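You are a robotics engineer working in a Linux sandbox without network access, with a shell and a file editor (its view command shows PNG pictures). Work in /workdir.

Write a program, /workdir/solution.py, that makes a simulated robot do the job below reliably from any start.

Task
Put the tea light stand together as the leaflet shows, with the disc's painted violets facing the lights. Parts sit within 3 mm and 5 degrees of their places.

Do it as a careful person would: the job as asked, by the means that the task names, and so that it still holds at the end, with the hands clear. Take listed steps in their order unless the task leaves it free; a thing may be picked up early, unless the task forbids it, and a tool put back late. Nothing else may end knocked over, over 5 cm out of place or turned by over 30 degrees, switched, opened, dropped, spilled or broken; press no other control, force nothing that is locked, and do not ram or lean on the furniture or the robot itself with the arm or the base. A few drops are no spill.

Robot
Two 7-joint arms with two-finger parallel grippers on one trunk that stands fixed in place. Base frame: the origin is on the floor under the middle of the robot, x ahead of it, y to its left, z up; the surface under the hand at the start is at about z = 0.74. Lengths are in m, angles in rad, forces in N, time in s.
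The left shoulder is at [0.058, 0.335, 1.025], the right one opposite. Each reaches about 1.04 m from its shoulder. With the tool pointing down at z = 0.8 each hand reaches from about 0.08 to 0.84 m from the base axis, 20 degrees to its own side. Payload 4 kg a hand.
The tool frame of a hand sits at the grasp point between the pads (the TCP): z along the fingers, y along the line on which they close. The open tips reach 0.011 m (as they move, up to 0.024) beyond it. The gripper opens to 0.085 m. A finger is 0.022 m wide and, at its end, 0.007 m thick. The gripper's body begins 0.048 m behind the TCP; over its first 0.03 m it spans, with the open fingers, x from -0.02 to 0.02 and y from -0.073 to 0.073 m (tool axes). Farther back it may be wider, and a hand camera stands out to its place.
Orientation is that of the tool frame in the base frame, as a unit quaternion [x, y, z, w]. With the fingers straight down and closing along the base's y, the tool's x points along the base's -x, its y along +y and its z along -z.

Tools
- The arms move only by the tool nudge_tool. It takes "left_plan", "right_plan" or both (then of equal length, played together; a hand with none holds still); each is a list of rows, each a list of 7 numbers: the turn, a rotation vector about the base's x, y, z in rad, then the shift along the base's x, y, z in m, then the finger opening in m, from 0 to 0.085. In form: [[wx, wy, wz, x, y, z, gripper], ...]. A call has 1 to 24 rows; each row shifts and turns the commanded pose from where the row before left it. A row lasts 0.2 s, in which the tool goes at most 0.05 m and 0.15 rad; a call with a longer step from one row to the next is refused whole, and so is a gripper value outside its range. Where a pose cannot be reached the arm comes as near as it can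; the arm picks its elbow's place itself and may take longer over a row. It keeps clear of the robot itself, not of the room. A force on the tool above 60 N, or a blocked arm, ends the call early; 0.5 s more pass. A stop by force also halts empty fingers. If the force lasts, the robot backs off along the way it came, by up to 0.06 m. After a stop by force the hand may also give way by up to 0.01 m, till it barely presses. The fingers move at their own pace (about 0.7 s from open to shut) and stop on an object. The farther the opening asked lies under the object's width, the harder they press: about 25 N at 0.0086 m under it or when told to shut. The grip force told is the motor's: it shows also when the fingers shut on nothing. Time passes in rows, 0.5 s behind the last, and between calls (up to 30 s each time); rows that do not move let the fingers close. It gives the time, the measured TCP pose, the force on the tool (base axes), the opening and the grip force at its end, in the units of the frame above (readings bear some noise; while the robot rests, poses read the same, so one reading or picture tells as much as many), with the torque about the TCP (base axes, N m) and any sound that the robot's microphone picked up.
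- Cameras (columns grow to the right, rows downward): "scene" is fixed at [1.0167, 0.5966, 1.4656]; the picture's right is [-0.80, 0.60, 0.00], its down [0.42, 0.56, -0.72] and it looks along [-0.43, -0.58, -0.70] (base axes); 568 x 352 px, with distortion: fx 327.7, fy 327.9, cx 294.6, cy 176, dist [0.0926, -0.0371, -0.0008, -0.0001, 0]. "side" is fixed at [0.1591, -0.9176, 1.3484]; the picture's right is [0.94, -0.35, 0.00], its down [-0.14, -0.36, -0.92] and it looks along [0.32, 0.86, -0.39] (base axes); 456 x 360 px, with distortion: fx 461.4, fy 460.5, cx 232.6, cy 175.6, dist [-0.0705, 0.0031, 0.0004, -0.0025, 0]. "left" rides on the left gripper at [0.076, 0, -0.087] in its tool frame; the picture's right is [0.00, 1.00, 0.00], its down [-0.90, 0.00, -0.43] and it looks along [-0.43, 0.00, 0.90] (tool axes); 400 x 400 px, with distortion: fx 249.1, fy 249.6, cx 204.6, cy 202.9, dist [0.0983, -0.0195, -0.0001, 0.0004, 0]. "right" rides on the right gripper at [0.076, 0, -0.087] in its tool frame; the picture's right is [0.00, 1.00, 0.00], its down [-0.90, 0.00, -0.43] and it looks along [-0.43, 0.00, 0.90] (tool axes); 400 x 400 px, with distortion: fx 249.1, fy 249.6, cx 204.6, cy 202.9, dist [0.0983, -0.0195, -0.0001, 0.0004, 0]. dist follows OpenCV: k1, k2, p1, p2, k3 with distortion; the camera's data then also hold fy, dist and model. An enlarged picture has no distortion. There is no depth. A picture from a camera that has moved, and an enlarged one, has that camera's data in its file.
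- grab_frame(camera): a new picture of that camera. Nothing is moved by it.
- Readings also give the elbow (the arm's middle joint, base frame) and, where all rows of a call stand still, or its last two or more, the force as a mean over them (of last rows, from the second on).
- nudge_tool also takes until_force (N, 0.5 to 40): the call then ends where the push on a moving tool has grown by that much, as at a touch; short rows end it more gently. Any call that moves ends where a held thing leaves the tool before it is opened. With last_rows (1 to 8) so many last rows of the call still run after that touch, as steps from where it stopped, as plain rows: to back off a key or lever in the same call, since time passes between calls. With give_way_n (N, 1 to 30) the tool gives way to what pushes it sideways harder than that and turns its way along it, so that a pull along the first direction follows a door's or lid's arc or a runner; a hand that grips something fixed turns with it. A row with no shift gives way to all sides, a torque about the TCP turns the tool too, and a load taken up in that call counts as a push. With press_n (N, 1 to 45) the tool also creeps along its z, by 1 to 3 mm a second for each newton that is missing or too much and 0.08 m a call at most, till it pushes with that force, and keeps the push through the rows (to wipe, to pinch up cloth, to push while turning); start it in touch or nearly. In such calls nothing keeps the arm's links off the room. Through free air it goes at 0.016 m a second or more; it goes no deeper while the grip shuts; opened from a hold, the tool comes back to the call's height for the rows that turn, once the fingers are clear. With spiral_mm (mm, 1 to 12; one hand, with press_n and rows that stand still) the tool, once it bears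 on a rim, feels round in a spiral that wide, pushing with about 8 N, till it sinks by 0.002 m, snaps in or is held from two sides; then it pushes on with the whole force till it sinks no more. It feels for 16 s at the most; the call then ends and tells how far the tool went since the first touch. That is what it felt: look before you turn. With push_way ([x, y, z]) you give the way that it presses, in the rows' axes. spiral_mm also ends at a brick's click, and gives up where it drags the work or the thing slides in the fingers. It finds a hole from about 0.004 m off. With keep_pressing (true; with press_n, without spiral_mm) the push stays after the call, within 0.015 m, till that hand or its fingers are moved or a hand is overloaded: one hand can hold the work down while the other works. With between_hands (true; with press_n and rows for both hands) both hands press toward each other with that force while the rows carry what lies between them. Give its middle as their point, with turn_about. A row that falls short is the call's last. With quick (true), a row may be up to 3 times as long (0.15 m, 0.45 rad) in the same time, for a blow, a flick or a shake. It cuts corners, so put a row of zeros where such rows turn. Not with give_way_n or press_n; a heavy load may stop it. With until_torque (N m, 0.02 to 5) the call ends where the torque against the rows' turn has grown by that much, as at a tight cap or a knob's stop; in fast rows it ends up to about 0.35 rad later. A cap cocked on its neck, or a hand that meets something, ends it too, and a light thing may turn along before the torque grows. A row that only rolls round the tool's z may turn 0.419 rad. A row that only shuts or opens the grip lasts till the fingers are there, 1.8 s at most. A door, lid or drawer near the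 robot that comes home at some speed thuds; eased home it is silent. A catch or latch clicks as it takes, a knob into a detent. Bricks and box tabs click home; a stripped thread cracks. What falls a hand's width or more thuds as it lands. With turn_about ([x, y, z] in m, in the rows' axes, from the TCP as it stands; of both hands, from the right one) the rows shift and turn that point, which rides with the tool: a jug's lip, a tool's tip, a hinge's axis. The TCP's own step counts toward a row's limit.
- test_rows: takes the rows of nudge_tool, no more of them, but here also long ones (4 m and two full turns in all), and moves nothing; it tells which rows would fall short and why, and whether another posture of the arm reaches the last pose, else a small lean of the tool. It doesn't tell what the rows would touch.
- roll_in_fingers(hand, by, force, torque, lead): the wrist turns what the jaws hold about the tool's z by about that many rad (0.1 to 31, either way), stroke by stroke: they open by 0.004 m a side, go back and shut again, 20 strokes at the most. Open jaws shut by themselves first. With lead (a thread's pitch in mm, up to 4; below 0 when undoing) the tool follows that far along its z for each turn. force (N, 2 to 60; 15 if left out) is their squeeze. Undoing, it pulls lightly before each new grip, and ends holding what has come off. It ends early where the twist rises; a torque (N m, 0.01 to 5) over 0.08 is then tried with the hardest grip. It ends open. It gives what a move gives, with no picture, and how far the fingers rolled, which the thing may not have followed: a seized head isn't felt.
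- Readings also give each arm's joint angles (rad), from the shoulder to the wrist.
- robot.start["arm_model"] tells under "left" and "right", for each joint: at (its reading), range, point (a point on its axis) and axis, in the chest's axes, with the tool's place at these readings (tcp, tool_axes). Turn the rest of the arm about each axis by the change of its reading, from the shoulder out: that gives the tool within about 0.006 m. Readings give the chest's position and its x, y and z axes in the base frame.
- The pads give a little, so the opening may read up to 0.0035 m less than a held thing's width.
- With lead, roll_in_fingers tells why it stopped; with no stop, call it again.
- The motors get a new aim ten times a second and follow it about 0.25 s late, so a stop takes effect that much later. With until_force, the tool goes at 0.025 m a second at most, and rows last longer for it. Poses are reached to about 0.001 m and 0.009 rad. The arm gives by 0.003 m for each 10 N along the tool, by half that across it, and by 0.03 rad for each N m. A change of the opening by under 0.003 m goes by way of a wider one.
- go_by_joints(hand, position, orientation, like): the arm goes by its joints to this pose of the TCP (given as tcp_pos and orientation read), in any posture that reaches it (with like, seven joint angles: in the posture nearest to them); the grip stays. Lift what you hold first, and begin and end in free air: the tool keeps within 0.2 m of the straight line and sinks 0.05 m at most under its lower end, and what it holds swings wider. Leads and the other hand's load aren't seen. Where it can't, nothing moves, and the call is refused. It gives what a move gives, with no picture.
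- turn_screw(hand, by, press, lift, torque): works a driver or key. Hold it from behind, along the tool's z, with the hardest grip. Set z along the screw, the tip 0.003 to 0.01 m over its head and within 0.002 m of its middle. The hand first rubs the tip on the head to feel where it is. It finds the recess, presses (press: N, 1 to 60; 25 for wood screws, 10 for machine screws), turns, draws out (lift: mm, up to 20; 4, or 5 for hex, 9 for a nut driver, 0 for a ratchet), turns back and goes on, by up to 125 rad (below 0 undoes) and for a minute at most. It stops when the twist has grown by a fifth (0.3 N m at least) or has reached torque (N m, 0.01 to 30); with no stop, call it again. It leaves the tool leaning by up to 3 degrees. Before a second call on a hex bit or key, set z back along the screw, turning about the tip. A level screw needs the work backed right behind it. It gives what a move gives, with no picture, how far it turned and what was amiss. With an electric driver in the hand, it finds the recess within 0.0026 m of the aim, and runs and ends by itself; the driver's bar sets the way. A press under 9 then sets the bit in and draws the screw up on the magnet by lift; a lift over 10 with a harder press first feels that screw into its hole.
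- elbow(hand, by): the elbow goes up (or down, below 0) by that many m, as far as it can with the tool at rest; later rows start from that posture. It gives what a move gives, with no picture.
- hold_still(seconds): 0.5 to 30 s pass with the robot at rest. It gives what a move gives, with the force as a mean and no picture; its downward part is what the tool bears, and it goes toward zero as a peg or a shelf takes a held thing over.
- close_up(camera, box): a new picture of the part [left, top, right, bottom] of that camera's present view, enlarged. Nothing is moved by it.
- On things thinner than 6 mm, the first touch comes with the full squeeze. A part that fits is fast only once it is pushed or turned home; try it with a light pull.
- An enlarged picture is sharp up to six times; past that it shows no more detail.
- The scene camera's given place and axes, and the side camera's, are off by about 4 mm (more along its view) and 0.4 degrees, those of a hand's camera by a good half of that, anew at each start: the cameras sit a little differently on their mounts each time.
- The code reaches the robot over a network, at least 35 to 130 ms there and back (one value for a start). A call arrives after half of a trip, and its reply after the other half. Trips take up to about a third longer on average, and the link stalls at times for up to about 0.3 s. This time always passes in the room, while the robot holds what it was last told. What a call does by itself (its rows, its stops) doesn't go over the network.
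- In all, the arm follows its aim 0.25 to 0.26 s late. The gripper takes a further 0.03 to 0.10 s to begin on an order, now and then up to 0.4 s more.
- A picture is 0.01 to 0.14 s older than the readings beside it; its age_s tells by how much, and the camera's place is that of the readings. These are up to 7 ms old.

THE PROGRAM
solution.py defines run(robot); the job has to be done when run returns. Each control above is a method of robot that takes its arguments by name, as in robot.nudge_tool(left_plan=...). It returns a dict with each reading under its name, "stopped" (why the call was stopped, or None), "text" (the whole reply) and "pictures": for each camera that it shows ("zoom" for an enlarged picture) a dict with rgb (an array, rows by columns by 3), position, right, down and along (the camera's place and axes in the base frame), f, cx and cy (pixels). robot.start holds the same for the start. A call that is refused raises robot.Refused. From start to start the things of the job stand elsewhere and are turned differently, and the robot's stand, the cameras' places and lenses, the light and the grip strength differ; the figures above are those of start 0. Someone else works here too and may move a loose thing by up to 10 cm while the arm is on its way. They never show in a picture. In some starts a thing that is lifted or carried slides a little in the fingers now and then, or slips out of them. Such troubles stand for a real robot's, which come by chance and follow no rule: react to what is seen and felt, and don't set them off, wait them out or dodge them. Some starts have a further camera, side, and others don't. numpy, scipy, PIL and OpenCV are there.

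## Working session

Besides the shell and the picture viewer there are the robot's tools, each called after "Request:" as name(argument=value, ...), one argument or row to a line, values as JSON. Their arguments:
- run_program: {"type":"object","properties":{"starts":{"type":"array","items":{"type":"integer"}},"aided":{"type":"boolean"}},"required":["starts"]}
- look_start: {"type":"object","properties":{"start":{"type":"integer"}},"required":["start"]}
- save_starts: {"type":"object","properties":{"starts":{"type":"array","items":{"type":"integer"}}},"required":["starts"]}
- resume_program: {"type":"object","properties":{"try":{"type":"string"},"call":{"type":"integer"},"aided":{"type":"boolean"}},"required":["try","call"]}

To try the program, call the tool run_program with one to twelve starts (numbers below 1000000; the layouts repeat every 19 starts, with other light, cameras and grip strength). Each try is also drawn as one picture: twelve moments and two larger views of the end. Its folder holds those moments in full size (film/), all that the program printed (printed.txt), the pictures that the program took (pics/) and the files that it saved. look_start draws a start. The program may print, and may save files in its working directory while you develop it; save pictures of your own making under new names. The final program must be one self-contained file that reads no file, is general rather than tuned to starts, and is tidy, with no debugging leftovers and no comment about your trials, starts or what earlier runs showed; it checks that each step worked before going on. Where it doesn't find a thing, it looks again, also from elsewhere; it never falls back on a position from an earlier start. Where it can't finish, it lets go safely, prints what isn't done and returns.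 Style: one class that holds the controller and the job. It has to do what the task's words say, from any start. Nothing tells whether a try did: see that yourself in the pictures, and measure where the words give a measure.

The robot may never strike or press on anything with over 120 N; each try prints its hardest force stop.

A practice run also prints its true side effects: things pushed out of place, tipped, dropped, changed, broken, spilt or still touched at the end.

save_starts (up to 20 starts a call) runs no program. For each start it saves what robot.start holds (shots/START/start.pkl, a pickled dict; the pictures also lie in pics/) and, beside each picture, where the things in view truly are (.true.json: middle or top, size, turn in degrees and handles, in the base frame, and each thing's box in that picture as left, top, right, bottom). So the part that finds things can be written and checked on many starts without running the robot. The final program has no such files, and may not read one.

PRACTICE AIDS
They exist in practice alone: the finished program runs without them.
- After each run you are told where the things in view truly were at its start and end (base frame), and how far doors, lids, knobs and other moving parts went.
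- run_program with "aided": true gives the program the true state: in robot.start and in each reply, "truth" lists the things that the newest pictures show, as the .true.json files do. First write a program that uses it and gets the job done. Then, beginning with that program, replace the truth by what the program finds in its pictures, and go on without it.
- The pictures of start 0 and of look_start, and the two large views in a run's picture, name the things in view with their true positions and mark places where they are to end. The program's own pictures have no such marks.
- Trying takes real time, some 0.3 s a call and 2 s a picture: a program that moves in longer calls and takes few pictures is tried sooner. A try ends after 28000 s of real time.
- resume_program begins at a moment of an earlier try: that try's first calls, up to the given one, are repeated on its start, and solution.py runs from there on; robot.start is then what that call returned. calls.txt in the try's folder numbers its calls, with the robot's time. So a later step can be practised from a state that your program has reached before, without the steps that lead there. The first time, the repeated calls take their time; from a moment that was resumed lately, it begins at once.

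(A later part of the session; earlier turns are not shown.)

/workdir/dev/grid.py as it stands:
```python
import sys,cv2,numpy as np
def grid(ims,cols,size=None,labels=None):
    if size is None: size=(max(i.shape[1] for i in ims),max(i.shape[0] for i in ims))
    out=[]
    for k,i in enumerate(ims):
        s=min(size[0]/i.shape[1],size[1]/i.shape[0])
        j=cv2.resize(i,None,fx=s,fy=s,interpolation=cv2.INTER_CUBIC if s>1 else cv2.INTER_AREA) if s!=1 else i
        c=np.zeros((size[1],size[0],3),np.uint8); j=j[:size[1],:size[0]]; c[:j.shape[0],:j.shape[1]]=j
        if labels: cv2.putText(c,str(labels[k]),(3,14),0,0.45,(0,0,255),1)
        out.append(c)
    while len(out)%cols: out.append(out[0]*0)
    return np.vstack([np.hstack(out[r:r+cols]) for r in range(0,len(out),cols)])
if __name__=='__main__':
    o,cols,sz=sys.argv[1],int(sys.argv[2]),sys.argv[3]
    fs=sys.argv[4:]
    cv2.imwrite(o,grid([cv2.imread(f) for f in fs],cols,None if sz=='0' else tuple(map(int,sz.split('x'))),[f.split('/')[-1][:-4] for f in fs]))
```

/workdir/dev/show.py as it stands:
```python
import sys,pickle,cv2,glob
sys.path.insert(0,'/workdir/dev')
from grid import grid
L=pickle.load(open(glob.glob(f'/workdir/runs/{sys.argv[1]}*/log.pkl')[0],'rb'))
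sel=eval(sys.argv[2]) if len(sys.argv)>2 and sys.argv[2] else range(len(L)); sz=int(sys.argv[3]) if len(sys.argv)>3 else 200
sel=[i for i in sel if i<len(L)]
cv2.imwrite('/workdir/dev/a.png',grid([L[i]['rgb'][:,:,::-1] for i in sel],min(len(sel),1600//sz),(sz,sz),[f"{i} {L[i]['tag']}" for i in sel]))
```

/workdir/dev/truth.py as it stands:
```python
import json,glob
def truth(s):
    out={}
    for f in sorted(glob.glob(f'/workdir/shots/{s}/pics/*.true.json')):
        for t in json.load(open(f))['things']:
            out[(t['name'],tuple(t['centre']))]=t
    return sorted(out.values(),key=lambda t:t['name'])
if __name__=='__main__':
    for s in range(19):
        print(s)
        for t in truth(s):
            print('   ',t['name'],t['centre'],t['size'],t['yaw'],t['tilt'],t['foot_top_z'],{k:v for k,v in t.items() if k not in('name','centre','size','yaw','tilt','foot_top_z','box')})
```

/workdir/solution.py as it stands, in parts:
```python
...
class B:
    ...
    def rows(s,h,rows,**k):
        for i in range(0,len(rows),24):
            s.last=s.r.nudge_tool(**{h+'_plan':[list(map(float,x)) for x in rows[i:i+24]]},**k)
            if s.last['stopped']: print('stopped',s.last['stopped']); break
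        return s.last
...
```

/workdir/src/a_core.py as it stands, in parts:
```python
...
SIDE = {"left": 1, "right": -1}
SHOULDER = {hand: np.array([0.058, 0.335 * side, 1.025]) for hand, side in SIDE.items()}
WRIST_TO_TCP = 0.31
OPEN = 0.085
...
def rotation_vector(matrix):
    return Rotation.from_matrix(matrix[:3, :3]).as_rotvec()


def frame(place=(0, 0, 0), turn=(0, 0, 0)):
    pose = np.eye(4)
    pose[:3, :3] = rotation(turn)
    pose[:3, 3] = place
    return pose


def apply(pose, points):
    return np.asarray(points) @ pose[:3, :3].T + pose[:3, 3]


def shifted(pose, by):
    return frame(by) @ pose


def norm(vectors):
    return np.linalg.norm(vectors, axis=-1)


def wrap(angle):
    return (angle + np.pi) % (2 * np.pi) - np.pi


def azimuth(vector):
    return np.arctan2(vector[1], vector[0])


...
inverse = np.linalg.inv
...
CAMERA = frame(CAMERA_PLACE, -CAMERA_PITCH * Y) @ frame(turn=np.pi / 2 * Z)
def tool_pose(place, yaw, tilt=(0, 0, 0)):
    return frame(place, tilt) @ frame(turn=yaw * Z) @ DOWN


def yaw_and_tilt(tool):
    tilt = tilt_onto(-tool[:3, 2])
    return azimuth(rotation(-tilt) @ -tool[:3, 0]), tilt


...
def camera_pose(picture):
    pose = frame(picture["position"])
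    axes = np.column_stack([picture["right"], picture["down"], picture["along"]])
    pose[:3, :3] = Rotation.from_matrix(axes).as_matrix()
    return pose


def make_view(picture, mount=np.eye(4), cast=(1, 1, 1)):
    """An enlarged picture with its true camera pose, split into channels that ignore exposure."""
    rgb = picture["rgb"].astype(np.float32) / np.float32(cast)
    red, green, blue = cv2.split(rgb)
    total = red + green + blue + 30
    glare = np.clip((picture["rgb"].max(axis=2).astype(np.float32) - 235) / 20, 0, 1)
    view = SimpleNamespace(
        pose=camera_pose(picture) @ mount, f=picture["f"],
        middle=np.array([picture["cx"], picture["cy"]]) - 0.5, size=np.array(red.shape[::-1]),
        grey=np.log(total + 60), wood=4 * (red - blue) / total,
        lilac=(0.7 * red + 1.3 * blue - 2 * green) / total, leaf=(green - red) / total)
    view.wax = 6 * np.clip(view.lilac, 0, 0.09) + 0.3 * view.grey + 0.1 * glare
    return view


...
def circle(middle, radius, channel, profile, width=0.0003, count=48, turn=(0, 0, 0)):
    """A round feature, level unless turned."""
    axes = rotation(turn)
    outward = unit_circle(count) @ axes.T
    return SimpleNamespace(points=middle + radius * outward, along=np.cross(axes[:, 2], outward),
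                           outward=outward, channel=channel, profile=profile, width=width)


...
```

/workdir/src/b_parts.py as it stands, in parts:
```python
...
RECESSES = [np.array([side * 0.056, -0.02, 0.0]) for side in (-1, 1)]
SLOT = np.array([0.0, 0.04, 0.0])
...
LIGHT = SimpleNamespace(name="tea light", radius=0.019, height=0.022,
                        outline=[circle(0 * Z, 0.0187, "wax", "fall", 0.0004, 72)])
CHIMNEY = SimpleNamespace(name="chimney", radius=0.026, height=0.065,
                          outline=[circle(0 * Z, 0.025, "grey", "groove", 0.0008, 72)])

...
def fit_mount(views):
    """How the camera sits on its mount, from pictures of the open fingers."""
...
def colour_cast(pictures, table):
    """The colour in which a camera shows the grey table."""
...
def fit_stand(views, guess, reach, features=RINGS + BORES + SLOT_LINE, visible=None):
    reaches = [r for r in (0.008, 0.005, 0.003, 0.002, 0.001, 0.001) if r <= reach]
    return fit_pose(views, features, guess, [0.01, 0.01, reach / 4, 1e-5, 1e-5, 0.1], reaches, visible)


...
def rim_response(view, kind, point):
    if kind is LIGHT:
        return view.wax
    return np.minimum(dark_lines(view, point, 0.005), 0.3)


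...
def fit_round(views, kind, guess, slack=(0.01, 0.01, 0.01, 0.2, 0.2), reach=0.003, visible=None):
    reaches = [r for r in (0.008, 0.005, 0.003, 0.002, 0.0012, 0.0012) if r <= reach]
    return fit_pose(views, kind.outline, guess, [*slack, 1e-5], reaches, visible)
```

```bash
cd /workdir && cat > dev/layouts.py <<'E'
import sys; sys.path.insert(0,'/workdir/dev')
from truth import truth
ab={'finished violet disc':'D','glass chimney':'C','tea light':'L','tea light board':'B','tea light stand':'S'}
for s in range(19):
    print(s,' '.join(f"{ab.get(t['name'],t['name'])}({t['centre'][0]:.2f},{t['centre'][1]:.2f}"+(f",{t['yaw']:.0f}" if ab.get(t['name']) in 'DS' else f",z{t['foot_top_z'][0]*1000-740:.0f},t{t['tilt']}" if ab.get(t['name']) in 'CL' else '')+')' for t in truth(s) if t['name'] in ab), {t['name'] for t in truth(s) if t['name'] not in ab}-{'violet disc holder'})
E
python3 dev/layouts.py
```

```text
0 D(0.72,0.40,-94) C(0.75,-0.06,z9,t0) C(0.57,-0.03,z0,t0) L(0.48,-0.06,z0,t0) L(0.65,-0.15,z-1,t17) B(0.71,-0.05) S(0.66,0.17,-140) set()
1 D(0.60,0.30,-108) C(0.41,-0.09,z0,t0) C(0.59,-0.31,z0,t0) L(0.57,-0.20,z9,t0) L(0.67,0.14,z0,t0) B(0.61,-0.15) S(0.47,0.07,174) set()
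2 D(0.57,0.41,-87) C(0.62,-0.15,z-2,t16) C(0.40,-0.02,z0,t0) L(0.47,0.03,z-3,t30) L(0.58,-0.23,z0,t0) B(0.56,-0.05) S(0.51,0.20,-50) {'tea light leaflet'}
3 D(0.56,0.31,-91) C(0.42,-0.02,z0,t0) C(0.48,-0.30,z0,t0) L(0.56,-0.04,z-3,t20) L(0.68,-0.31,z0,t0) B(0.56,-0.15) S(0.55,0.12,-100) {'tea light leaflet'}
4 D(0.62,0.36,-92) C(0.64,-0.09,z9,t0) C(0.43,-0.05,z0,t0) L(0.68,-0.17,z9,t0) L(0.51,-0.20,z-5,t30) B(0.58,-0.11) S(0.59,0.19,9) {'tea light leaflet'}
5 D(0.60,0.35,-89) C(0.49,-0.04,z0,t0) C(0.60,-0.23,z0,t0) L(0.51,-0.23,z0,t0) L(0.68,-0.14,z9,t0) B(0.62,-0.09) S(0.45,0.16,-35) {'tea light leaflet'}
6 D(0.64,0.26,-59) C(0.49,-0.14,z0,t0) C(0.68,-0.37,z0,t0) L(0.70,-0.15,z9,t0) L(0.77,-0.36,z0,t0) B(0.66,-0.20) S(0.56,0.06,148) set()
7 D(0.56,0.32,-90) C(0.65,-0.23,z-2,t17) C(0.46,-0.18,z-1,t15) L(0.46,-0.07,z-2,t16) L(0.57,-0.30,z0,t0) B(0.56,-0.15) S(0.54,0.12,-66) {'tea light leaflet'}
8 D(0.53,0.29,-81) C(0.51,-0.30,z0,t0) C(0.41,-0.23,z0,t0) L(0.37,-0.12,z0,t0) L(0.59,-0.31,z0,t0) B(0.56,-0.15) S(0.48,0.12,160) {'brush box', 'tea light leaflet'}
9 D(0.55,0.25,-72) C(0.47,-0.32,z0,t0) C(0.40,-0.18,z0,t0) L(0.48,-0.25,z9,t0) L(0.36,-0.07,z0,t0) B(0.56,-0.20) S(0.57,0.04,-75) set()
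10 D(0.67,0.40,-92) C(0.71,0.00,z9,t0) C(0.74,-0.15,z-2,t16) L(0.62,0.02,z-2,t21) L(0.62,-0.06,z-3,t21) B(0.71,-0.04) S(0.61,0.17,-178) set()
11 D(0.53,0.29,-76) C(0.40,0.12,z0,t0) C(0.58,-0.18,z9,t0) L(0.63,-0.10,z9,t0) L(0.43,-0.02,z0,t0) B(0.56,-0.15) S(0.56,0.07,-95) {'tea light leaflet'}
12 D(0.64,0.30,-81) C(0.62,-0.27,z-1,t11) C(0.79,-0.18,z0,t0) L(0.70,-0.28,z0,t0) L(0.48,-0.12,z0,t0) B(0.66,-0.15) S(0.60,0.08,-139) set()
13 D(0.58,0.41,-82) C(0.44,0.08,z0,t0) C(0.48,-0.06,z0,t0) L(0.86,-0.14,z0,t0) L(0.61,0.00,z9,t0) B(0.61,-0.05) S(0.53,0.24,-160) {'tea light leaflet'}
14 D(0.58,0.36,-87) C(0.59,-0.04,z9,t0) C(0.39,-0.08,z0,t0) L(0.46,0.16,z0,t0) L(0.62,-0.15,z9,t0) B(0.61,-0.10) S(0.60,0.16,-87) {'tea light leaflet'}
15 D(0.66,0.36,-90) C(0.68,-0.13,z9,t0) C(0.52,0.02,z0,t0) L(0.68,-0.27,z0,t0) L(0.49,-0.10,z0,t0) B(0.66,-0.10) S(0.63,0.18,79) set()
16 D(0.68,0.29,-63) C(0.55,-0.10,z0,t0) C(0.50,-0.18,z0,t0) L(0.57,0.17,z0,t0) L(0.68,-0.31,z0,t0) B(0.70,-0.15) S(0.63,0.05,16) set()
17 D(0.56,0.24,-107) C(0.39,-0.23,z0,t0) C(0.69,-0.23,z0,t0) L(0.50,-0.33,z0,t0) L(0.38,-0.14,z0,t0) B(0.56,-0.20) S(0.52,0.04,-33) {'brush box', 'tea light leaflet'}
18 D(0.57,0.35,-90) C(0.40,0.15,z0,t0) C(0.39,0.00,z0,t0) L(0.56,-0.00,z-5,t29) L(0.69,-0.26,z0,t0) B(0.56,-0.10) S(0.55,0.15,-84) {'tea light leaflet'}
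```

```bash
cd /workdir && python3 - <<'E'
import re
s=open('src/b_parts.py').read()
s=s.replace('circle(0 * Z, 0.0187, "wax", "fall", 0.0004, 72)','circle(0 * Z, 0.01853, "wax", "fall", 0.0004, 72)').replace('circle(0 * Z, 0.025, "grey", "groove", 0.0008, 72)','circle(0 * Z, 0.02462, "grey", "groove", 0.0012, 72)')
open('src/b_parts.py','w').write(s)
s=open('src/a_core.py').read()
s=s.replace('view.wax = 6 * np.clip(view.lilac, 0, 0.09) + 0.3 * view.grey + 0.1 * glare','view.wax = 6 * np.clip(view.lilac, 0, 0.09) + 0.1 * glare\n    view.pale_wax = view.wax + 0.3 * view.grey')
open('src/a_core.py','w').write(s)
s=open('src/b_parts.py').read()
s=s.replace('        return view.wax\n','        return view.pale_wax\n')
open('src/b_parts.py','w').write(s)
E
cat > dev/exp_core.py <<'E'

import pickle
np.set_printoptions(precision=4, suppress=True, linewidth=200)
POSTURE = [0.1, 0.5, -0.3, 1.15, 0.15, 1.5, 1.2]
def wrist_of(hand, tool):
    return apply(tool, -WRIST_TO_TCP * Z) - SHOULDER[hand]
class Exp:
    def __init__(self, robot):
        self.robot = robot; self.readings = robot.start
        self.opening = dict.fromkeys(SIDE, OPEN)
        self.bias = dict.fromkeys(SIDE, (np.zeros(3), np.eye(3)))
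        self.mount = dict.fromkeys(SIDE, np.eye(4)); self.cast = dict.fromkeys(SIDE, np.ones(3))
        self.log = []; self.truth = robot.start.get('truth')
    def raw(self, hand):
        return frame(self.readings[f"{hand}_tcp_pos"], Rotation.from_quat(self.readings[f"{hand}_orientation"]).as_rotvec())
    def tool(self, hand):
        pose = self.raw(hand); pose[:3, 3] += self.bias[hand][0]; pose[:3, :3] = self.bias[hand][1] @ pose[:3, :3]
        return pose
    def play(self, hand, rows, **k):
        for i in range(0, len(rows), 24):
            self.readings = self.robot.nudge_tool(**{f"{hand}_plan": [[*map(float, r), self.opening[hand]] for r in rows[i:i + 24]]}, **k)
            if self.readings['stopped']: break
        return self.readings['stopped']
    def rows_to(self, hand, goal, step):
        start = self.tool(hand)
        (y0, t0), (y1, t1) = yaw_and_tilt(start), yaw_and_tilt(goal)
        mid = y0 + SIDE[hand] * self.readings[f"{hand}_joint angles"][6] + azimuth(wrist_of(hand, goal)) - azimuth(wrist_of(hand, start))
        y1 = mid + wrap(y1 - mid)
        d = goal[:3, 3] - start[:3, 3]
        n = int(max(1, np.ceil(norm(d) / step), np.ceil((abs(y1 - y0) + norm(t1 - t0)) / .14)))
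        P = [tool_pose(0 * Z, y0 + (y1 - y0) * k / n, t0 + (t1 - t0) * k / n) for k in range(n + 1)]
        return [[*rotation_vector(b @ a.T), *(d / n)] for a, b in zip(P, P[1:])]
    def move(self, hand, goal, step=0.04, within=0.01, **k):
        for i in range(5):
            st = self.play(hand, self.rows_to(hand, goal, step) + ([] if k else [[0] * 6]), **k)
            if st: return st
            now = self.tool(hand)
            if norm(now[:3, 3] - goal[:3, 3]) < within and norm(rotation_vector(now @ inverse(goal))) < max(0.01, 5 * within): break
    def grip(self, hand, opening):
        self.opening[hand] = opening; return self.play(hand, [[0] * 6] * 2)
    def zoom(self, hand, box, tag=''):
        r = self.robot.close_up(camera=hand, box=[int(round(b)) for b in box]); p = dict(r['pictures']['zoom'])
        seen = camera_pose(p) @ inverse(CAMERA); raw = self.raw(hand)
        self.bias[hand] = (seen[:3, 3] - raw[:3, 3], seen[:3, :3] @ raw[:3, :3].T)
        p.update(tag=tag, cam=hand, truth=r.get('truth'), box=box, tools={h: self.tool(h) for h in SIDE}, widths={h: self.readings[h + '_width'] for h in SIDE}, mount=self.mount[hand], cast=self.cast[hand])
        self.log.append(p); self.pic = p
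        if r.get('truth'): self.seen = r['truth']
        return make_view(p, self.mount[hand], self.cast[hand])
    def look(self, hand, point, radius, tag=''):
        v = apply(inverse(self.tool(hand) @ CAMERA @ self.mount[hand]), point); x = v[:2] / v[2]; r2 = x @ x
        u = x * (1 + .0983 * r2 - .0195 * r2 * r2) * 249.3 + [204.6, 202.9]; hw = radius / v[2] * 249.3
        return self.zoom(hand, np.clip([*(u - hw), *(u + hw)], 0, 400), tag)
    def setup(self):
        for h, s in SIDE.items():
            g = tool_pose([.5, .25 * s, 1.07], s * np.pi / 2)
            self.readings = self.robot.go_by_joints(hand=h, position=g[:3, 3].tolist(), orientation=Rotation.from_matrix(g[:3, :3]).as_quat().tolist(), like=POSTURE)
            self.mount[h], sup = fit_mount([self.zoom(h, b, 'finger') for b in ([20, 230, 150, 360], [255, 230, 385, 360])])
            self.zoom(h, [0, 0, 400, 400], 'full'); self.cast[h] = colour_cast([self.pic], .74)
    def T(self, name, near=None):
        r = self.robot.grab_frame(camera='scene') if False else None
        ts = [t for t in (self.readings.get('truth') or self.seen) if t['name'] == name]
        if near is not None: ts.sort(key=lambda t: norm(np.array(t['centre']) - near))
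        return ts
    def tell(self, what, hand, name):
        t = self.T(name, self.tool(hand)[:3, 3]); r = self.readings
        t = t[0] if t else None
        print(what, 'tcp', self.tool(hand)[:3, 3], 'w', r[hand + '_width'], r[hand + '_gripper_force'], 'F', r[hand + '_wrist_force'], r['stopped'], t and (t['centre'], t['yaw'], t['tilt'], t['foot_top_z']))
    def save(self): pickle.dump(self.log, open('log.pkl', 'wb'))
E
cat > dev/exp1.py <<'E'

def run(robot):
    e = Exp(robot)
    try: job(e)
    finally: e.save()
def job(e):
    T0 = {n: [t for t in e.truth if t['name'] == n] for n in {t['name'] for t in e.truth}}
    e.setup()
    park = {h: tool_pose([.36, .42 * s, 1.07], s * 2.0) for h, s in SIDE.items()}
    e.move('right', park['right'])
    t = T0['tea light stand'][0]; S = frame([*t['centre'][:2], .77], np.radians(t['yaw']) * Z); c = S[:3, 3]
    az = azimuth(c - SHOULDER['left']); V = []
    for th in (1.6, 4.0):
        e.move('left', tool_pose(c + .16 * Z, az + th)); V.append(e.look('left', c, .115, 'stand'))
    S, sup = fit_stand(V, S, .005); sy = azimuth(S[:3, 0]); print('stand', S[:3, 3], np.degrees(sy), sup)
    def best_yaw(h, p, yaws):
        return max(yaws, key=lambda y: abs(wrap(y - azimuth(p - SHOULDER[h]))))
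    N = 'finished violet disc'; d = T0[N][0]; c = np.array(d['centre']); dy = np.radians(d['yaw'])
    D = frame(c, dy * Z) @ frame(turn=np.radians(3) * X)
    goal = S @ frame(SLOT + .04 * Z)
    flip = max((0, np.pi), key=lambda f: min(abs(wrap(dy + f - azimuth(c - SHOULDER['left']))), abs(wrap(sy + f - azimuth(S[:3, 3] - SHOULDER['left'])))))
    G = tool_pose(.055 * Z, flip); h = 'left'
    e.grip(h, .04)
    e.move(h, shifted(D @ G, .07 * Z), within=.001); e.look(h, c + .03 * Z, .07, 'disc above')
    e.move(h, D @ G, .02, within=.001); e.tell('at disc', h, N)
    e.grip(h, .012); e.look(h, c + .03 * Z, .07, 'disc between'); e.grip(h, 0); e.look(h, c + .03 * Z, .07, 'disc shut'); e.tell('shut', h, N)
    print(e.readings['text'][:1500])
    e.move(h, shifted(D @ G, .06 * Z), .015); e.look(h, apply(e.tool(h), .03 * Z), .07, 'disc lifted'); e.tell('lifted', h, N)
    e.move(h, shifted(goal @ G, .06 * Z), .03, within=.001); e.look(h, apply(e.tool(h), .03 * Z), .07, 'disc over'); e.tell('over', h, N)
    e.move(h, shifted(goal @ G, .025 * Z), .015, within=.0004); e.look(h, apply(e.tool(h), .07 * Z), .09, 'disc hover'); e.tell('hover', h, N)
    e.move(h, shifted(goal @ G, -.004 * Z), .003, until_force=4); e.look(h, apply(e.tool(h), .07 * Z), .09, 'disc in'); e.tell('in', h, N)
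    e.grip(h, .03); e.look(h, apply(e.tool(h), .07 * Z), .09, 'disc released'); e.tell('released', h, N)
    e.move(h, shifted(e.tool(h), .1 * Z), .02); e.grip(h, OPEN); e.move(h, park[h])
    h = 'right'
    for N, kind, depth, width in (('tea light', LIGHT, -.0145, .06), ('glass chimney', CHIMNEY, .004, .075)):
        for t, rec in zip(T0[N], RECESSES):
            c = np.array([*t['centre'][:2], t['foot_top_z'][1]])
            e.grip(h, width); V = []
            az = azimuth(c - SHOULDER[h])
            for th in (-1.4, -3.0):
                e.move(h, tool_pose([*c[:2], .93], az + th)); V.append(e.look(h, c, .05, N))
            P, sup = fit_round(V, kind, frame(c)); print(N, c, P[:3, 3], P[:3, 2], sup)
            c[:2] = P[:2, 3]
            g = tool_pose(c - depth * Z, az - 3.0)
            e.move(h, shifted(g, .04 * Z), within=.001); e.move(h, g, .015, within=.0005)
            e.grip(h, 0); e.look(h, c, .045, 'shut'); e.tell('shut', h, N)
            held = lambda: apply(e.tool(h), -depth * Z)
            e.move(h, tool_pose([*c[:2], .96], az - 3.0), .03); e.look(h, held(), .045, 'lifted'); e.tell('lifted', h, N)
            q = apply(S, rec); y = best_yaw(h, q, [sy + np.pi / 2, sy - np.pi / 2][1:] if abs(wrap(sy - np.pi / 2 - azimuth(q - SHOULDER[h]))) > .4 else [sy, sy + np.pi])
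            e.move(h, tool_pose([*q[:2], .96], y), .03); e.look(h, held(), .045, 'over'); e.tell('over', h, N)
            g = tool_pose(q + (kind.height - depth) * Z, y)
            e.move(h, shifted(g, .03 * Z), .02, within=.001); e.zoom(h, [0, 0, 400, 400], 'hover30')
            e.move(h, shifted(g, .012 * Z), .02, within=.0004); e.zoom(h, [0, 0, 400, 400], 'hover12'); e.look(h, held(), .045, 'hover'); e.tell('hover', h, N)
            e.move(h, shifted(g, -.02 * Z), .003, until_force=4); e.look(h, held(), .045, 'in'); e.tell('in', h, N)
            e.grip(h, width); e.look(h, held(), .045, 'released'); e.tell('released', h, N); print('  goal', q)
            e.move(h, tool_pose([*q[:2], .93], y), .02); e.look(h, q, .06, 'after')
E
cat src/a_core.py src/b_parts.py dev/exp_core.py dev/exp1.py > solution.py; python3 -c "import ast;ast.parse(open('solution.py').read())"
```

```text
(no output)
```

Request:
run_program(
  starts=[5,9],
  aided=true,
)

```text
start 5: the program ran to its end; ended at 189 s after 175 calls; force stops 0; side effects: none; picture: runs/010_start5/film.png
truly, at the start (base frame, m): tea light stand middle [0.452, 0.158, 0.755], turned -35.0 degrees; finished violet disc middle [0.604, 0.35, 0.81], turned -89.0 degrees; tea light middle [0.508, -0.23, 0.751], turned -116.0 degrees; glass chimney middle [0.488, -0.045, 0.772], turned 76.0 degrees; tea light middle [0.684, -0.144, 0.76], turned 26.0 degrees; glass chimney middle [0.598, -0.233, 0.772], turned 74.0 degrees; violet disc holder middle [0.606, 0.35, 0.756], turned -89.0 degrees; tea light board middle [0.617, -0.085, 0.744], turned -89.0 degrees; tea light leaflet middle [0.849, 0.202, 0.873], turned -81.0 degrees
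truly, at the end (base frame, m): tea light stand middle [0.452, 0.158, 0.755], turned -35.0 degrees; finished violet disc middle [0.473, 0.192, 0.811], turned -35.0 degrees; tea light middle [0.394, 0.174, 0.769], turned -83.0 degrees; glass chimney middle [0.394, 0.173, 0.79], turned 90.0 degrees; tea light middle [0.487, 0.109, 0.769], turned 60.0 degrees; glass chimney middle [0.486, 0.11, 0.79], turned 110.0 degrees; tea light board middle [0.617, -0.085, 0.744], turned -89.0 degrees; violet disc holder middle [0.607, 0.35, 0.756], turned -89.0 degrees; tea light leaflet middle [0.849, 0.202, 0.873], turned -81.0 degrees
111, 0.794], 56.0, 0, [0.783, 0.805])
in tcp [0.4862 0.1094 0.7985] w 0.0378 37.5 F [0.6, -1.4, 0.0] stopped in row 10 (right hand): the force on the tool changed by as much as was asked; the commanded pose now lies on the row's line, as far along as the tool got ([0.486, 0.11, 0.772], 56.0, 0, [0.761, 0.783])
released tcp [0.4864 0.1102 0.7985] w 0.0599 0.0 F [0.2, -0.1, 0.7] None ([0.487, 0.109, 0.769], 60.0, 0, [0.758, 0.78])
  goal [0.4863 0.1096 0.7717]
glass chimney [ 0.488 -0.045  0.805] [ 0.488  -0.0458  0.8067] [-0.0004  0.0086  1.    ] [0.875  0.7778]
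shut tcp [ 0.4881 -0.0459  0.8016] w 0.0511 37.0 F [-0.5, 0.3, 0.6] None ([0.488, -0.045, 0.773], 76.0, 0, [0.74, 0.805])
lifted tcp [ 0.4888 -0.0457  0.9599] w 0.0511 37.6 F [0.6, -0.3, -0.6] None ([0.488, -0.045, 0.931], 76.0, 0, [0.898, 0.964])
over tcp [0.3941 0.1748 0.961 ] w 0.0511 37.7 F [-0.7, 0.4, -1.0] None ([0.394, 0.175, 0.932], 89.0, 0, [0.899, 0.964])
hover tcp [0.3942 0.1734 0.8446] w 0.0511 37.0 F [0.6, 0.2, -0.6] None ([0.394, 0.174, 0.816], 89.0, 0, [0.783, 0.848])
in tcp [0.3943 0.1729 0.8197] w 0.0511 37.9 F [-0.1, -0.8, 0.6] stopped in row 11 (right hand): the force on the tool changed by as much as was asked; the commanded pose now lies on the row's line, as far along as the tool got ([0.394, 0.173, 0.791], 90.0, 0, [0.758, 0.823])
released tcp [0.3942 0.1729 0.8197] w 0.0751 0.1 F [-0.6, 0.1, -0.2] None ([0.394, 0.173, 0.79], 90.0, 0, [0.758, 0.823])
  goal [0.3943 0.1735 0.7717]
glass chimney [ 0.598 -0.233  0.805] [ 0.5981 -0.2339  0.8064] [0.0093 0.0082 0.9999] [0.8194 0.7917]
shut tcp [ 0.5983 -0.2335  0.802 ] w 0.0511 37.5 F [-0.1, 0.1, 0.4] None ([0.598, -0.233, 0.773], 74.0, 0, [0.74, 0.805])
lifted tcp [ 0.5978 -0.2346  0.9591] w 0.0511 37.5 F [-0.8, 0.1, -0.9] None ([0.597, -0.234, 0.93], 74.0, 1, [0.897, 0.963])
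over tcp [0.4844 0.1103 0.9603] w 0.0511 36.8 F [0.3, 0.8, 0.0] None ([0.484, 0.111, 0.931], 110.0, 1, [0.898, 0.964])
hover tcp [0.4856 0.1099 0.8443] w 0.0511 37.9 F [0.3, -0.1, -1.5] None ([0.485, 0.11, 0.815], 111.0, 1, [0.782, 0.848])
in tcp [0.4865 0.1093 0.8202] w 0.0511 37.7 F [0.3, -0.1, -0.7] stopped in row 11 (right hand): the force on the tool changed by as much as was asked; the commanded pose now lies on the row's line, as far along as the tool got ([0.486, 0.11, 0.791], 110.0, 1, [0.758, 0.824])
released tcp [0.4865 0.1093 0.8202] w 0.0751 0.0 F [0.0, -0.5, 0.2] None ([0.486, 0.11, 0.79], 110.0, 0, [0.758, 0.823])
  goal [0.4863 0.1096 0.7717]

start 9: the program ran to its end; ended at 203 s after 167 calls; force stops 0; side effects: none; picture: runs/010_start9/film.png
truly, at the start (base frame, m): tea light stand middle [0.57, 0.037, 0.755], turned -75.0 degrees; finished violet disc middle [0.55, 0.253, 0.81], turned -72.0 degrees; tea light middle [0.483, -0.248, 0.76], turned 106.0 degrees; glass chimney middle [0.471, -0.324, 0.772], turned -118.0 degrees; tea light middle [0.365, -0.066, 0.751], turned -34.0 degrees; glass chimney middle [0.395, -0.179, 0.772], turned -99.0 degrees; tea light board middle [0.563, -0.2, 0.744], turned -90.0 degrees; violet disc holder middle [0.552, 0.254, 0.756], turned -72.0 degrees
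truly, at the end (base frame, m): tea light stand middle [0.57, 0.036, 0.755], turned -74.0 degrees; finished violet disc middle [0.606, 0.044, 0.811], turned -74.0 degrees; tea light middle [0.535, 0.085, 0.769], turned 99.0 degrees; glass chimney middle [0.535, 0.086, 0.79], turned -109.0 degrees; tea light middle [0.428, -0.059, 0.751], turned -33.0 degrees; glass chimney middle [0.565, -0.022, 0.79], turned -111.0 degrees; tea light leaflet middle [0.795, 0.016, 0.873], turned -84.0 degrees; tea light board middle [0.563, -0.2, 0.744], turned -90.0 degrees; violet disc holder middle [0.553, 0.254, 0.756], turned -72.0 degrees
69], 99.0, 0, [0.758, 0.78])
hover tcp [ 0.5657 -0.0219  0.8184] w 0.0 23.9 F [1.2, 0.4, -0.9] None ([0.535, 0.085, 0.769], 99.0, 0, [0.758, 0.78])
in tcp [ 0.5662 -0.0222  0.7858] w 0.0 23.3 F [1.1, 0.2, 0.0] None ([0.535, 0.085, 0.769], 99.0, 0, [0.758, 0.78])
released tcp [ 0.5659 -0.0224  0.786 ] w 0.0625 0.0 F [0.0, 0.4, -0.4] None ([0.535, 0.086, 0.77], 99.0, 1, [0.758, 0.781])
  goal [ 0.5655 -0.0224  0.77  ]
glass chimney [ 0.471 -0.324  0.805] [ 0.4702 -0.3237  0.8077] [-0.0065 -0.0294  0.9995] [0.8611 0.8056]
shut tcp [ 0.4707 -0.3238  0.8009] w 0.0516 28.3 F [-0.1, 0.5, -0.3] None ([0.471, -0.324, 0.772], -118.0, 0, [0.74, 0.805])
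lifted tcp [ 0.4692 -0.3249  0.9594] w 0.0516 28.0 F [0.7, -0.7, 0.1] None ([0.469, -0.325, 0.931], -118.0, 0, [0.898, 0.964])
over tcp [0.5358 0.0873 0.9591] w 0.0516 29.0 F [0.7, -0.7, -0.5] None ([0.536, 0.088, 0.931], -112.0, 0, [0.898, 0.964])
hover tcp [0.535  0.0857 0.8434] w 0.0513 27.9 F [-0.3, 0.4, 0.0] None ([0.535, 0.086, 0.813], -109.0, 0, [0.781, 0.846])
in tcp [0.5355 0.0856 0.8206] w 0.0513 27.8 F [-0.5, -0.2, -0.2] stopped in row 10 (right hand): the force on the tool changed by as much as was asked; the commanded pose now lies on the row's line, as far along as the tool got ([0.536, 0.085, 0.791], -109.0, 0, [0.758, 0.823])
released tcp [0.5355 0.0856 0.8206] w 0.0753 0.1 F [0.3, 0.7, -0.5] None ([0.536, 0.085, 0.79], -109.0, 0, [0.758, 0.823])
  goal [0.5354 0.0855 0.77  ]
glass chimney [ 0.395 -0.179  0.805] [ 0.3951 -0.1794  0.8072] [ 0.0024 -0.0105  0.9999] [0.9722 0.8472]
shut tcp [ 0.3954 -0.1787  0.8012] w 0.0519 28.3 F [0.1, 0.3, 0.0] None ([0.395, -0.179, 0.773], -99.0, 0, [0.74, 0.805])
lifted tcp [ 0.3939 -0.1792  0.9584] w 0.0519 28.7 F [0.0, -0.9, -1.0] None ([0.394, -0.179, 0.93], -98.0, 0, [0.897, 0.963])
over tcp [ 0.5648 -0.0222  0.9604] w 0.051 27.9 F [-0.5, 0.2, -0.8] None ([0.564, -0.022, 0.931], -111.0, 1, [0.898, 0.964])
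hover tcp [ 0.5658 -0.0218  0.8434] w 0.051 27.4 F [-0.1, -0.6, -0.6] None ([0.565, -0.022, 0.815], -111.0, 0, [0.782, 0.847])
in tcp [ 0.5656 -0.022   0.8193] w 0.051 27.6 F [0.1, -0.3, -0.5] stopped in row 11 (right hand): the force on the tool changed by as much as was asked; the commanded pose now lies on the row's line, as far along as the tool got ([0.565, -0.022, 0.791], -111.0, 0, [0.758, 0.823])
released tcp [ 0.565  -0.021   0.8192] w 0.0758 0.2 F [0.4, -0.7, -0.2] None ([0.565, -0.022, 0.79], -111.0, 0, [0.758, 0.823])
  goal [ 0.5655 -0.0224  0.77  ]
```

```bash
cd /workdir && for s in 5 9; do sed -e 's/stopped in row.*got/STOP/' runs/010_start$s/printed.txt | cut -c1-200 | head -$((s==5?48:55)) | tail -n +$((s==5?1:18)); echo; done; python3 dev/show.py 010_start5 'range(8,34)' 228
```

```text
stand [0.4517 0.158  0.7717] -34.77451376616667 [0.7026 0.7716]
at disc tcp [0.6006 0.3496 0.8656] w 0.0404 0.2 F [-0.2, -0.2, 0.3] None ([0.604, 0.35, 0.81], -89.0, 93, [0.75, 0.87])
shut tcp [0.6003 0.3495 0.8654] w 0.0014 30.5 F [0.5, 0.2, 0.5] None ([0.604, 0.35, 0.81], -89.0, 93, [0.75, 0.87])
clock: 28.8
left_tcp_pos: [0.6007, 0.3487, 0.8655]
left_orientation: [0.712, -0.702, 0.019, -0.019]
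left_wrist_force: [0.5, 0.2, 0.5]
left_mean force: [-0.46, 0.09, 0.0]
left_ft_torque: [0.01, 0.07, 0.0]
left_width: 0.0014
left_gripper_force: 30.5
left_joint angles: [-0.222, 0.709, -0.314, 1.48, 0.253, 0.937, 1.396]
left_elbow: [0.3241, 0.3944, 1.3481]
right_tcp_pos: [0.3603, -0.4201, 1.0709]
right_orientation: [0.843, 0.538, 0.003, 0.0]
right_wrist_force: [0.6, -0.4, 0.1]
right_mean force: [-0.01, 0.15, -0.05]
right_ft_torque: [-0.04, 0.03, -0.01]
right_width: 0.0854
right_gripper_force: 0.0
right_joint angles: [-0.457, 0.016, -0.159, 1.765, -0.003, 1.358, 1.435]
right_elbow: [0.06, -0.3378, 1.445]
left joints allow a turn about the tool's z of: [2.269, -5.411]
chest position: [0.0001, -0.0001, 1.0249]
chest axes: [[1.0, 0.0, 0.0], [0.0, 1.0, 0.0], [0.0, 0.0, 1.0]]
lifted tcp [0.6016 0.3509 0.9239] w 0.0014 30.5 F [0.1, 0.0, 0.1] None ([0.605, 0.351, 0.869], -89.0, 93, [0.809, 0.929])
over tcp [0.4749 0.1913 0.9263] w 0.0014 29.8 F [0.4, -0.5, -0.5] None ([0.474, 0.191, 0.871], -34.0, 90, [0.811, 0.931])
hover tcp [0.4752 0.1914 0.8921] w 0.0014 30.6 F [0.6, 0.0, 0.0] None ([0.475, 0.191, 0.836], -35.0, 90, [0.776, 0.897])
in tcp [0.4736 0.191  0.8667] w 0.0014 30.4 F [0.8, 0.6, 0.8] STOP ([0.473, 0.191, 0.811], -35.0, 90, [0.751, 0.871])
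released tcp [0.4736 0.191  0.8667] w 0.0296 0.0 F [0.5, 0.5, -0.2] None ([0.473, 0.191, 0.811], -35.0, 90, [0.751, 0.871])
tea light [ 0.508 -0.23   0.762] [ 0.5083 -0.2304  0.7629] [0.0008 0.0171 0.9999] [1. 1.]
shut tcp [ 0.5085 -0.2308  0.7768] w 0.0382 37.1 F [0.5, 0.0, -0.4] None ([0.508, -0.23, 0.751], -117.0, 0, [0.74, 0.762])
lifted tcp [ 0.5076 -0.2299  0.9595] w 0.0382 37.1 F [-0.6, -0.1, 0.1] None ([0.507, -0.229, 0.934], -117.0, 0, [0.923, 0.945])
over tcp [0.3945 0.172  0.962 ] w 0.0382 37.8 F [0.2, -1.0, 0.4] None ([0.394, 0.173, 0.936], -83.0, 0, [0.925, 0.947])
hover tcp [0.3936 0.1734 0.8197] w 0.0382 37.3 F [0.4, 1.3, -0.8] None ([0.393, 0.174, 0.794], -83.0, 0, [0.783, 0.805])
in tcp [0.3946 0.1728 0.7946] w 0.0382 37.7 F [-0.4, -1.0, -0.4] STOP ([0.394, 0.174, 0.769], -83.0, 0, [0.758, 0.78])
released tcp [0.3946 0.1728 0.7947] w 0.0604 0.1 F [0.9, 0.0, -0.2] None ([0.394, 0.174, 0.769], -83.0, 0, [0.758, 0.78])
  goal [0.3943 0.1735 0.7717]
tea light [ 0.684 -0.144  0.771] [ 0.6842 -0.1453  0.7721] [-0.0035  0.0096  0.9999] [1. 1.]
shut tcp [ 0.6841 -0.1455  0.7867] w 0.0378 37.8 F [0.1, -1.4, 0.0] None ([0.684, -0.145, 0.76], 26.0, 0, [0.749, 0.771])
lifted tcp [ 0.6836 -0.1447  0.9596] w 0.0378 37.4 F [0.4, 0.7, 0.4] None ([0.683, -0.144, 0.933], 27.0, 0, [0.922, 0.944])
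over tcp [0.4871 0.1094 0.9592] w 0.0378 37.6 F [0.2, -0.1, -1.2] None ([0.487, 0.11, 0.933], 57.0, 0, [0.922, 0.944])
hover tcp [0.4862 0.1098 0.8208] w 0.0378 38.2 F [-0.8, -0.9, -0.3] None ([0.486, 0.111, 0.794], 56.0, 0, [0.783, 0.805])
in tcp [0.4862 0.1094 0.7985] w 0.0378 37.5 F [0.6, -1.4, 0.0] STOP ([0.486, 0.11, 0.772], 56.0, 0, [0.761, 0.783])
released tcp [0.4864 0.1102 0.7985] w 0.0599 0.0 F [0.2, -0.1, 0.7] None ([0.487, 0.109, 0.769], 60.0, 0, [0.758, 0.78])
  goal [0.4863 0.1096 0.7717]
glass chimney [ 0.488 -0.045  0.805] [ 0.488  -0.0458  0.8067] [-0.0004  0.0086  1.    ] [0.875  0.7778]
shut tcp [ 0.4881 -0.0459  0.8016] w 0.0511 37.0 F [-0.5, 0.3, 0.6] None ([0.488, -0.045, 0.773], 76.0, 0, [0.74, 0.805])

right_ft_torque: [-0.01, -0.03, 0.01]
right_width: 0.0852
right_gripper_force: 0.2
right_joint angles: [-0.445, 0.014, -0.152, 1.773, 0.003, 1.351, 1.44]
right_elbow: [0.0619, -0.3366, 1.4449]
left joints allow a turn about the tool's z of: [2.793, -5.061]
chest position: [-0.0001, -0.0001, 1.0246]
chest axes: [[1.0, 0.0, 0.0], [0.0, 1.0, 0.0], [0.0, 0.0, 1.0]]
lifted tcp [0.5475 0.2526 0.9236] w 0.0012 21.8 F [0.6, 0.2, -0.8] None ([0.55, 0.254, 0.869], -72.0, 93, [0.809, 0.929])
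over tcp [0.6078 0.0475 0.925 ] w 0.0012 21.8 F [-0.1, 0.0, -0.3] None ([0.607, 0.047, 0.87], -74.0, 90, [0.809, 0.93])
hover tcp [0.6078 0.0475 0.8898] w 0.0012 21.2 F [-0.1, -0.4, 0.1] None ([0.607, 0.048, 0.835], -74.0, 90, [0.774, 0.895])
in tcp [0.6095 0.0476 0.8661] w 0.0012 22.0 F [-1.3, -1.2, 1.0] STOP ([0.609, 0.047, 0.811], -74.0, 90, [0.751, 0.871])
released tcp [0.6101 0.0483 0.8664] w 0.03 0.0 F [-0.3, -0.6, -0.1] None ([0.608, 0.05, 0.811], -74.0, 90, [0.748, 0.874])
tea light [ 0.483 -0.248  0.771] [ 0.4824 -0.248   0.7727] [-0.0102  0.0009  0.9999] [1. 1.]
shut tcp [ 0.4829 -0.2483  0.7855] w 0.038 28.5 F [0.6, -0.3, 0.7] None ([0.483, -0.248, 0.76], 106.0, 0, [0.749, 0.771])
lifted tcp [ 0.4824 -0.249   0.9604] w 0.038 29.2 F [-0.7, -0.3, -1.7] None ([0.483, -0.249, 0.935], 106.0, 0, [0.923, 0.946])
over tcp [0.5354 0.0883 0.9608] w 0.038 28.0 F [-0.8, -0.1, 0.1] None ([0.536, 0.089, 0.935], 103.0, 0, [0.924, 0.946])
hover tcp [0.5353 0.0854 0.8187] w 0.0379 28.5 F [-0.3, -0.3, 0.4] None ([0.535, 0.086, 0.791], 99.0, 1, [0.78, 0.802])
in tcp [0.5346 0.0852 0.7965] w 0.0379 28.5 F [0.6, -0.5, -0.1] STOP ([0.535, 0.085, 0.769], 99.0, 0, [0.758, 0.78])
released tcp [0.5346 0.0852 0.7965] w 0.0609 0.1 F [-0.2, 0.7, 0.5] None ([0.535, 0.085, 0.769], 99.0, 0, [0.758, 0.78])
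  goal [0.5354 0.0855 0.77  ]
tea light [ 0.365 -0.066  0.762] [ 0.3639 -0.0662  0.7645] [-0.0022 -0.0112  0.9999] [1. 1.]
shut tcp [ 0.3641 -0.0661  0.7765] w 0.0 23.6 F [-0.2, -1.0, 0.6] None ([0.428, -0.059, 0.751], -33.0, 0, [0.74, 0.762])
lifted tcp [ 0.3649 -0.0645  0.96  ] w 0.0 23.4 F [0.1, 0.0, 0.0] None ([0.428, -0.059, 0.751], -33.0, 0, [0.74, 0.762])
over tcp [ 0.5644 -0.0244  0.9596] w 0.0 23.0 F [-0.1, -0.4, -0.3] None ([0.535, 0.085, 0.769], 99.0, 0, [0.758, 0.78])
hover tcp [ 0.5657 -0.0219  0.8184] w 0.0 23.9 F [1.2, 0.4, -0.9] None ([0.535, 0.085, 0.769], 99.0, 0, [0.758, 0.78])
in tcp [ 0.5662 -0.0222  0.7858] w 0.0 23.3 F [1.1, 0.2, 0.0] None ([0.535, 0.085, 0.769], 99.0, 0, [0.758, 0.78])
released tcp [ 0.5659 -0.0224  0.786 ] w 0.0625 0.0 F [0.0, 0.4, -0.4] None ([0.535, 0.086, 0.77], 99.0, 1, [0.758, 0.781])
  goal [ 0.5655 -0.0224  0.77  ]
glass chimney [ 0.471 -0.324  0.805] [ 0.4702 -0.3237  0.8077] [-0.0065 -0.0294  0.9995] [0.8611 0.8056]
shut tcp [ 0.4707 -0.3238  0.8009] w 0.0516 28.3 F [-0.1, 0.5, -0.3] None ([0.471, -0.324, 0.772], -118.0, 0, [0.74, 0.805])
lifted tcp [ 0.4692 -0.3249  0.9594] w 0.0516 28.0 F [0.7, -0.7, 0.1] None ([0.469, -0.325, 0.931], -118.0, 0, [0.898, 0.964])
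over tcp [0.5358 0.0873 0.9591] w 0.0516 29.0 F [0.7, -0.7, -0.5] None ([0.536, 0.088, 0.931], -112.0, 0, [0.898, 0.964])
hover tcp [0.535  0.0857 0.8434] w 0.0513 27.9 F [-0.3, 0.4, 0.0] None ([0.535, 0.086, 0.813], -109.0, 0, [0.781, 0.846])
in tcp [0.5355 0.0856 0.8206] w 0.0513 27.8 F [-0.5, -0.2, -0.2] STOP ([0.536, 0.085, 0.791], -109.0, 0, [0.758, 0.823])
released tcp [0.5355 0.0856 0.8206] w 0.0753 0.1 F [0.3, 0.7, -0.5] None ([0.536, 0.085, 0.79], -109.0, 0, [0.758, 0.823])
  goal [0.5354 0.0855 0.77  ]
glass chimney [ 0.395 -0.179  0.805] [ 0.3951 -0.1794  0.8072] [ 0.0024 -0.0105  0.9999] [0.9722 0.8472]
```

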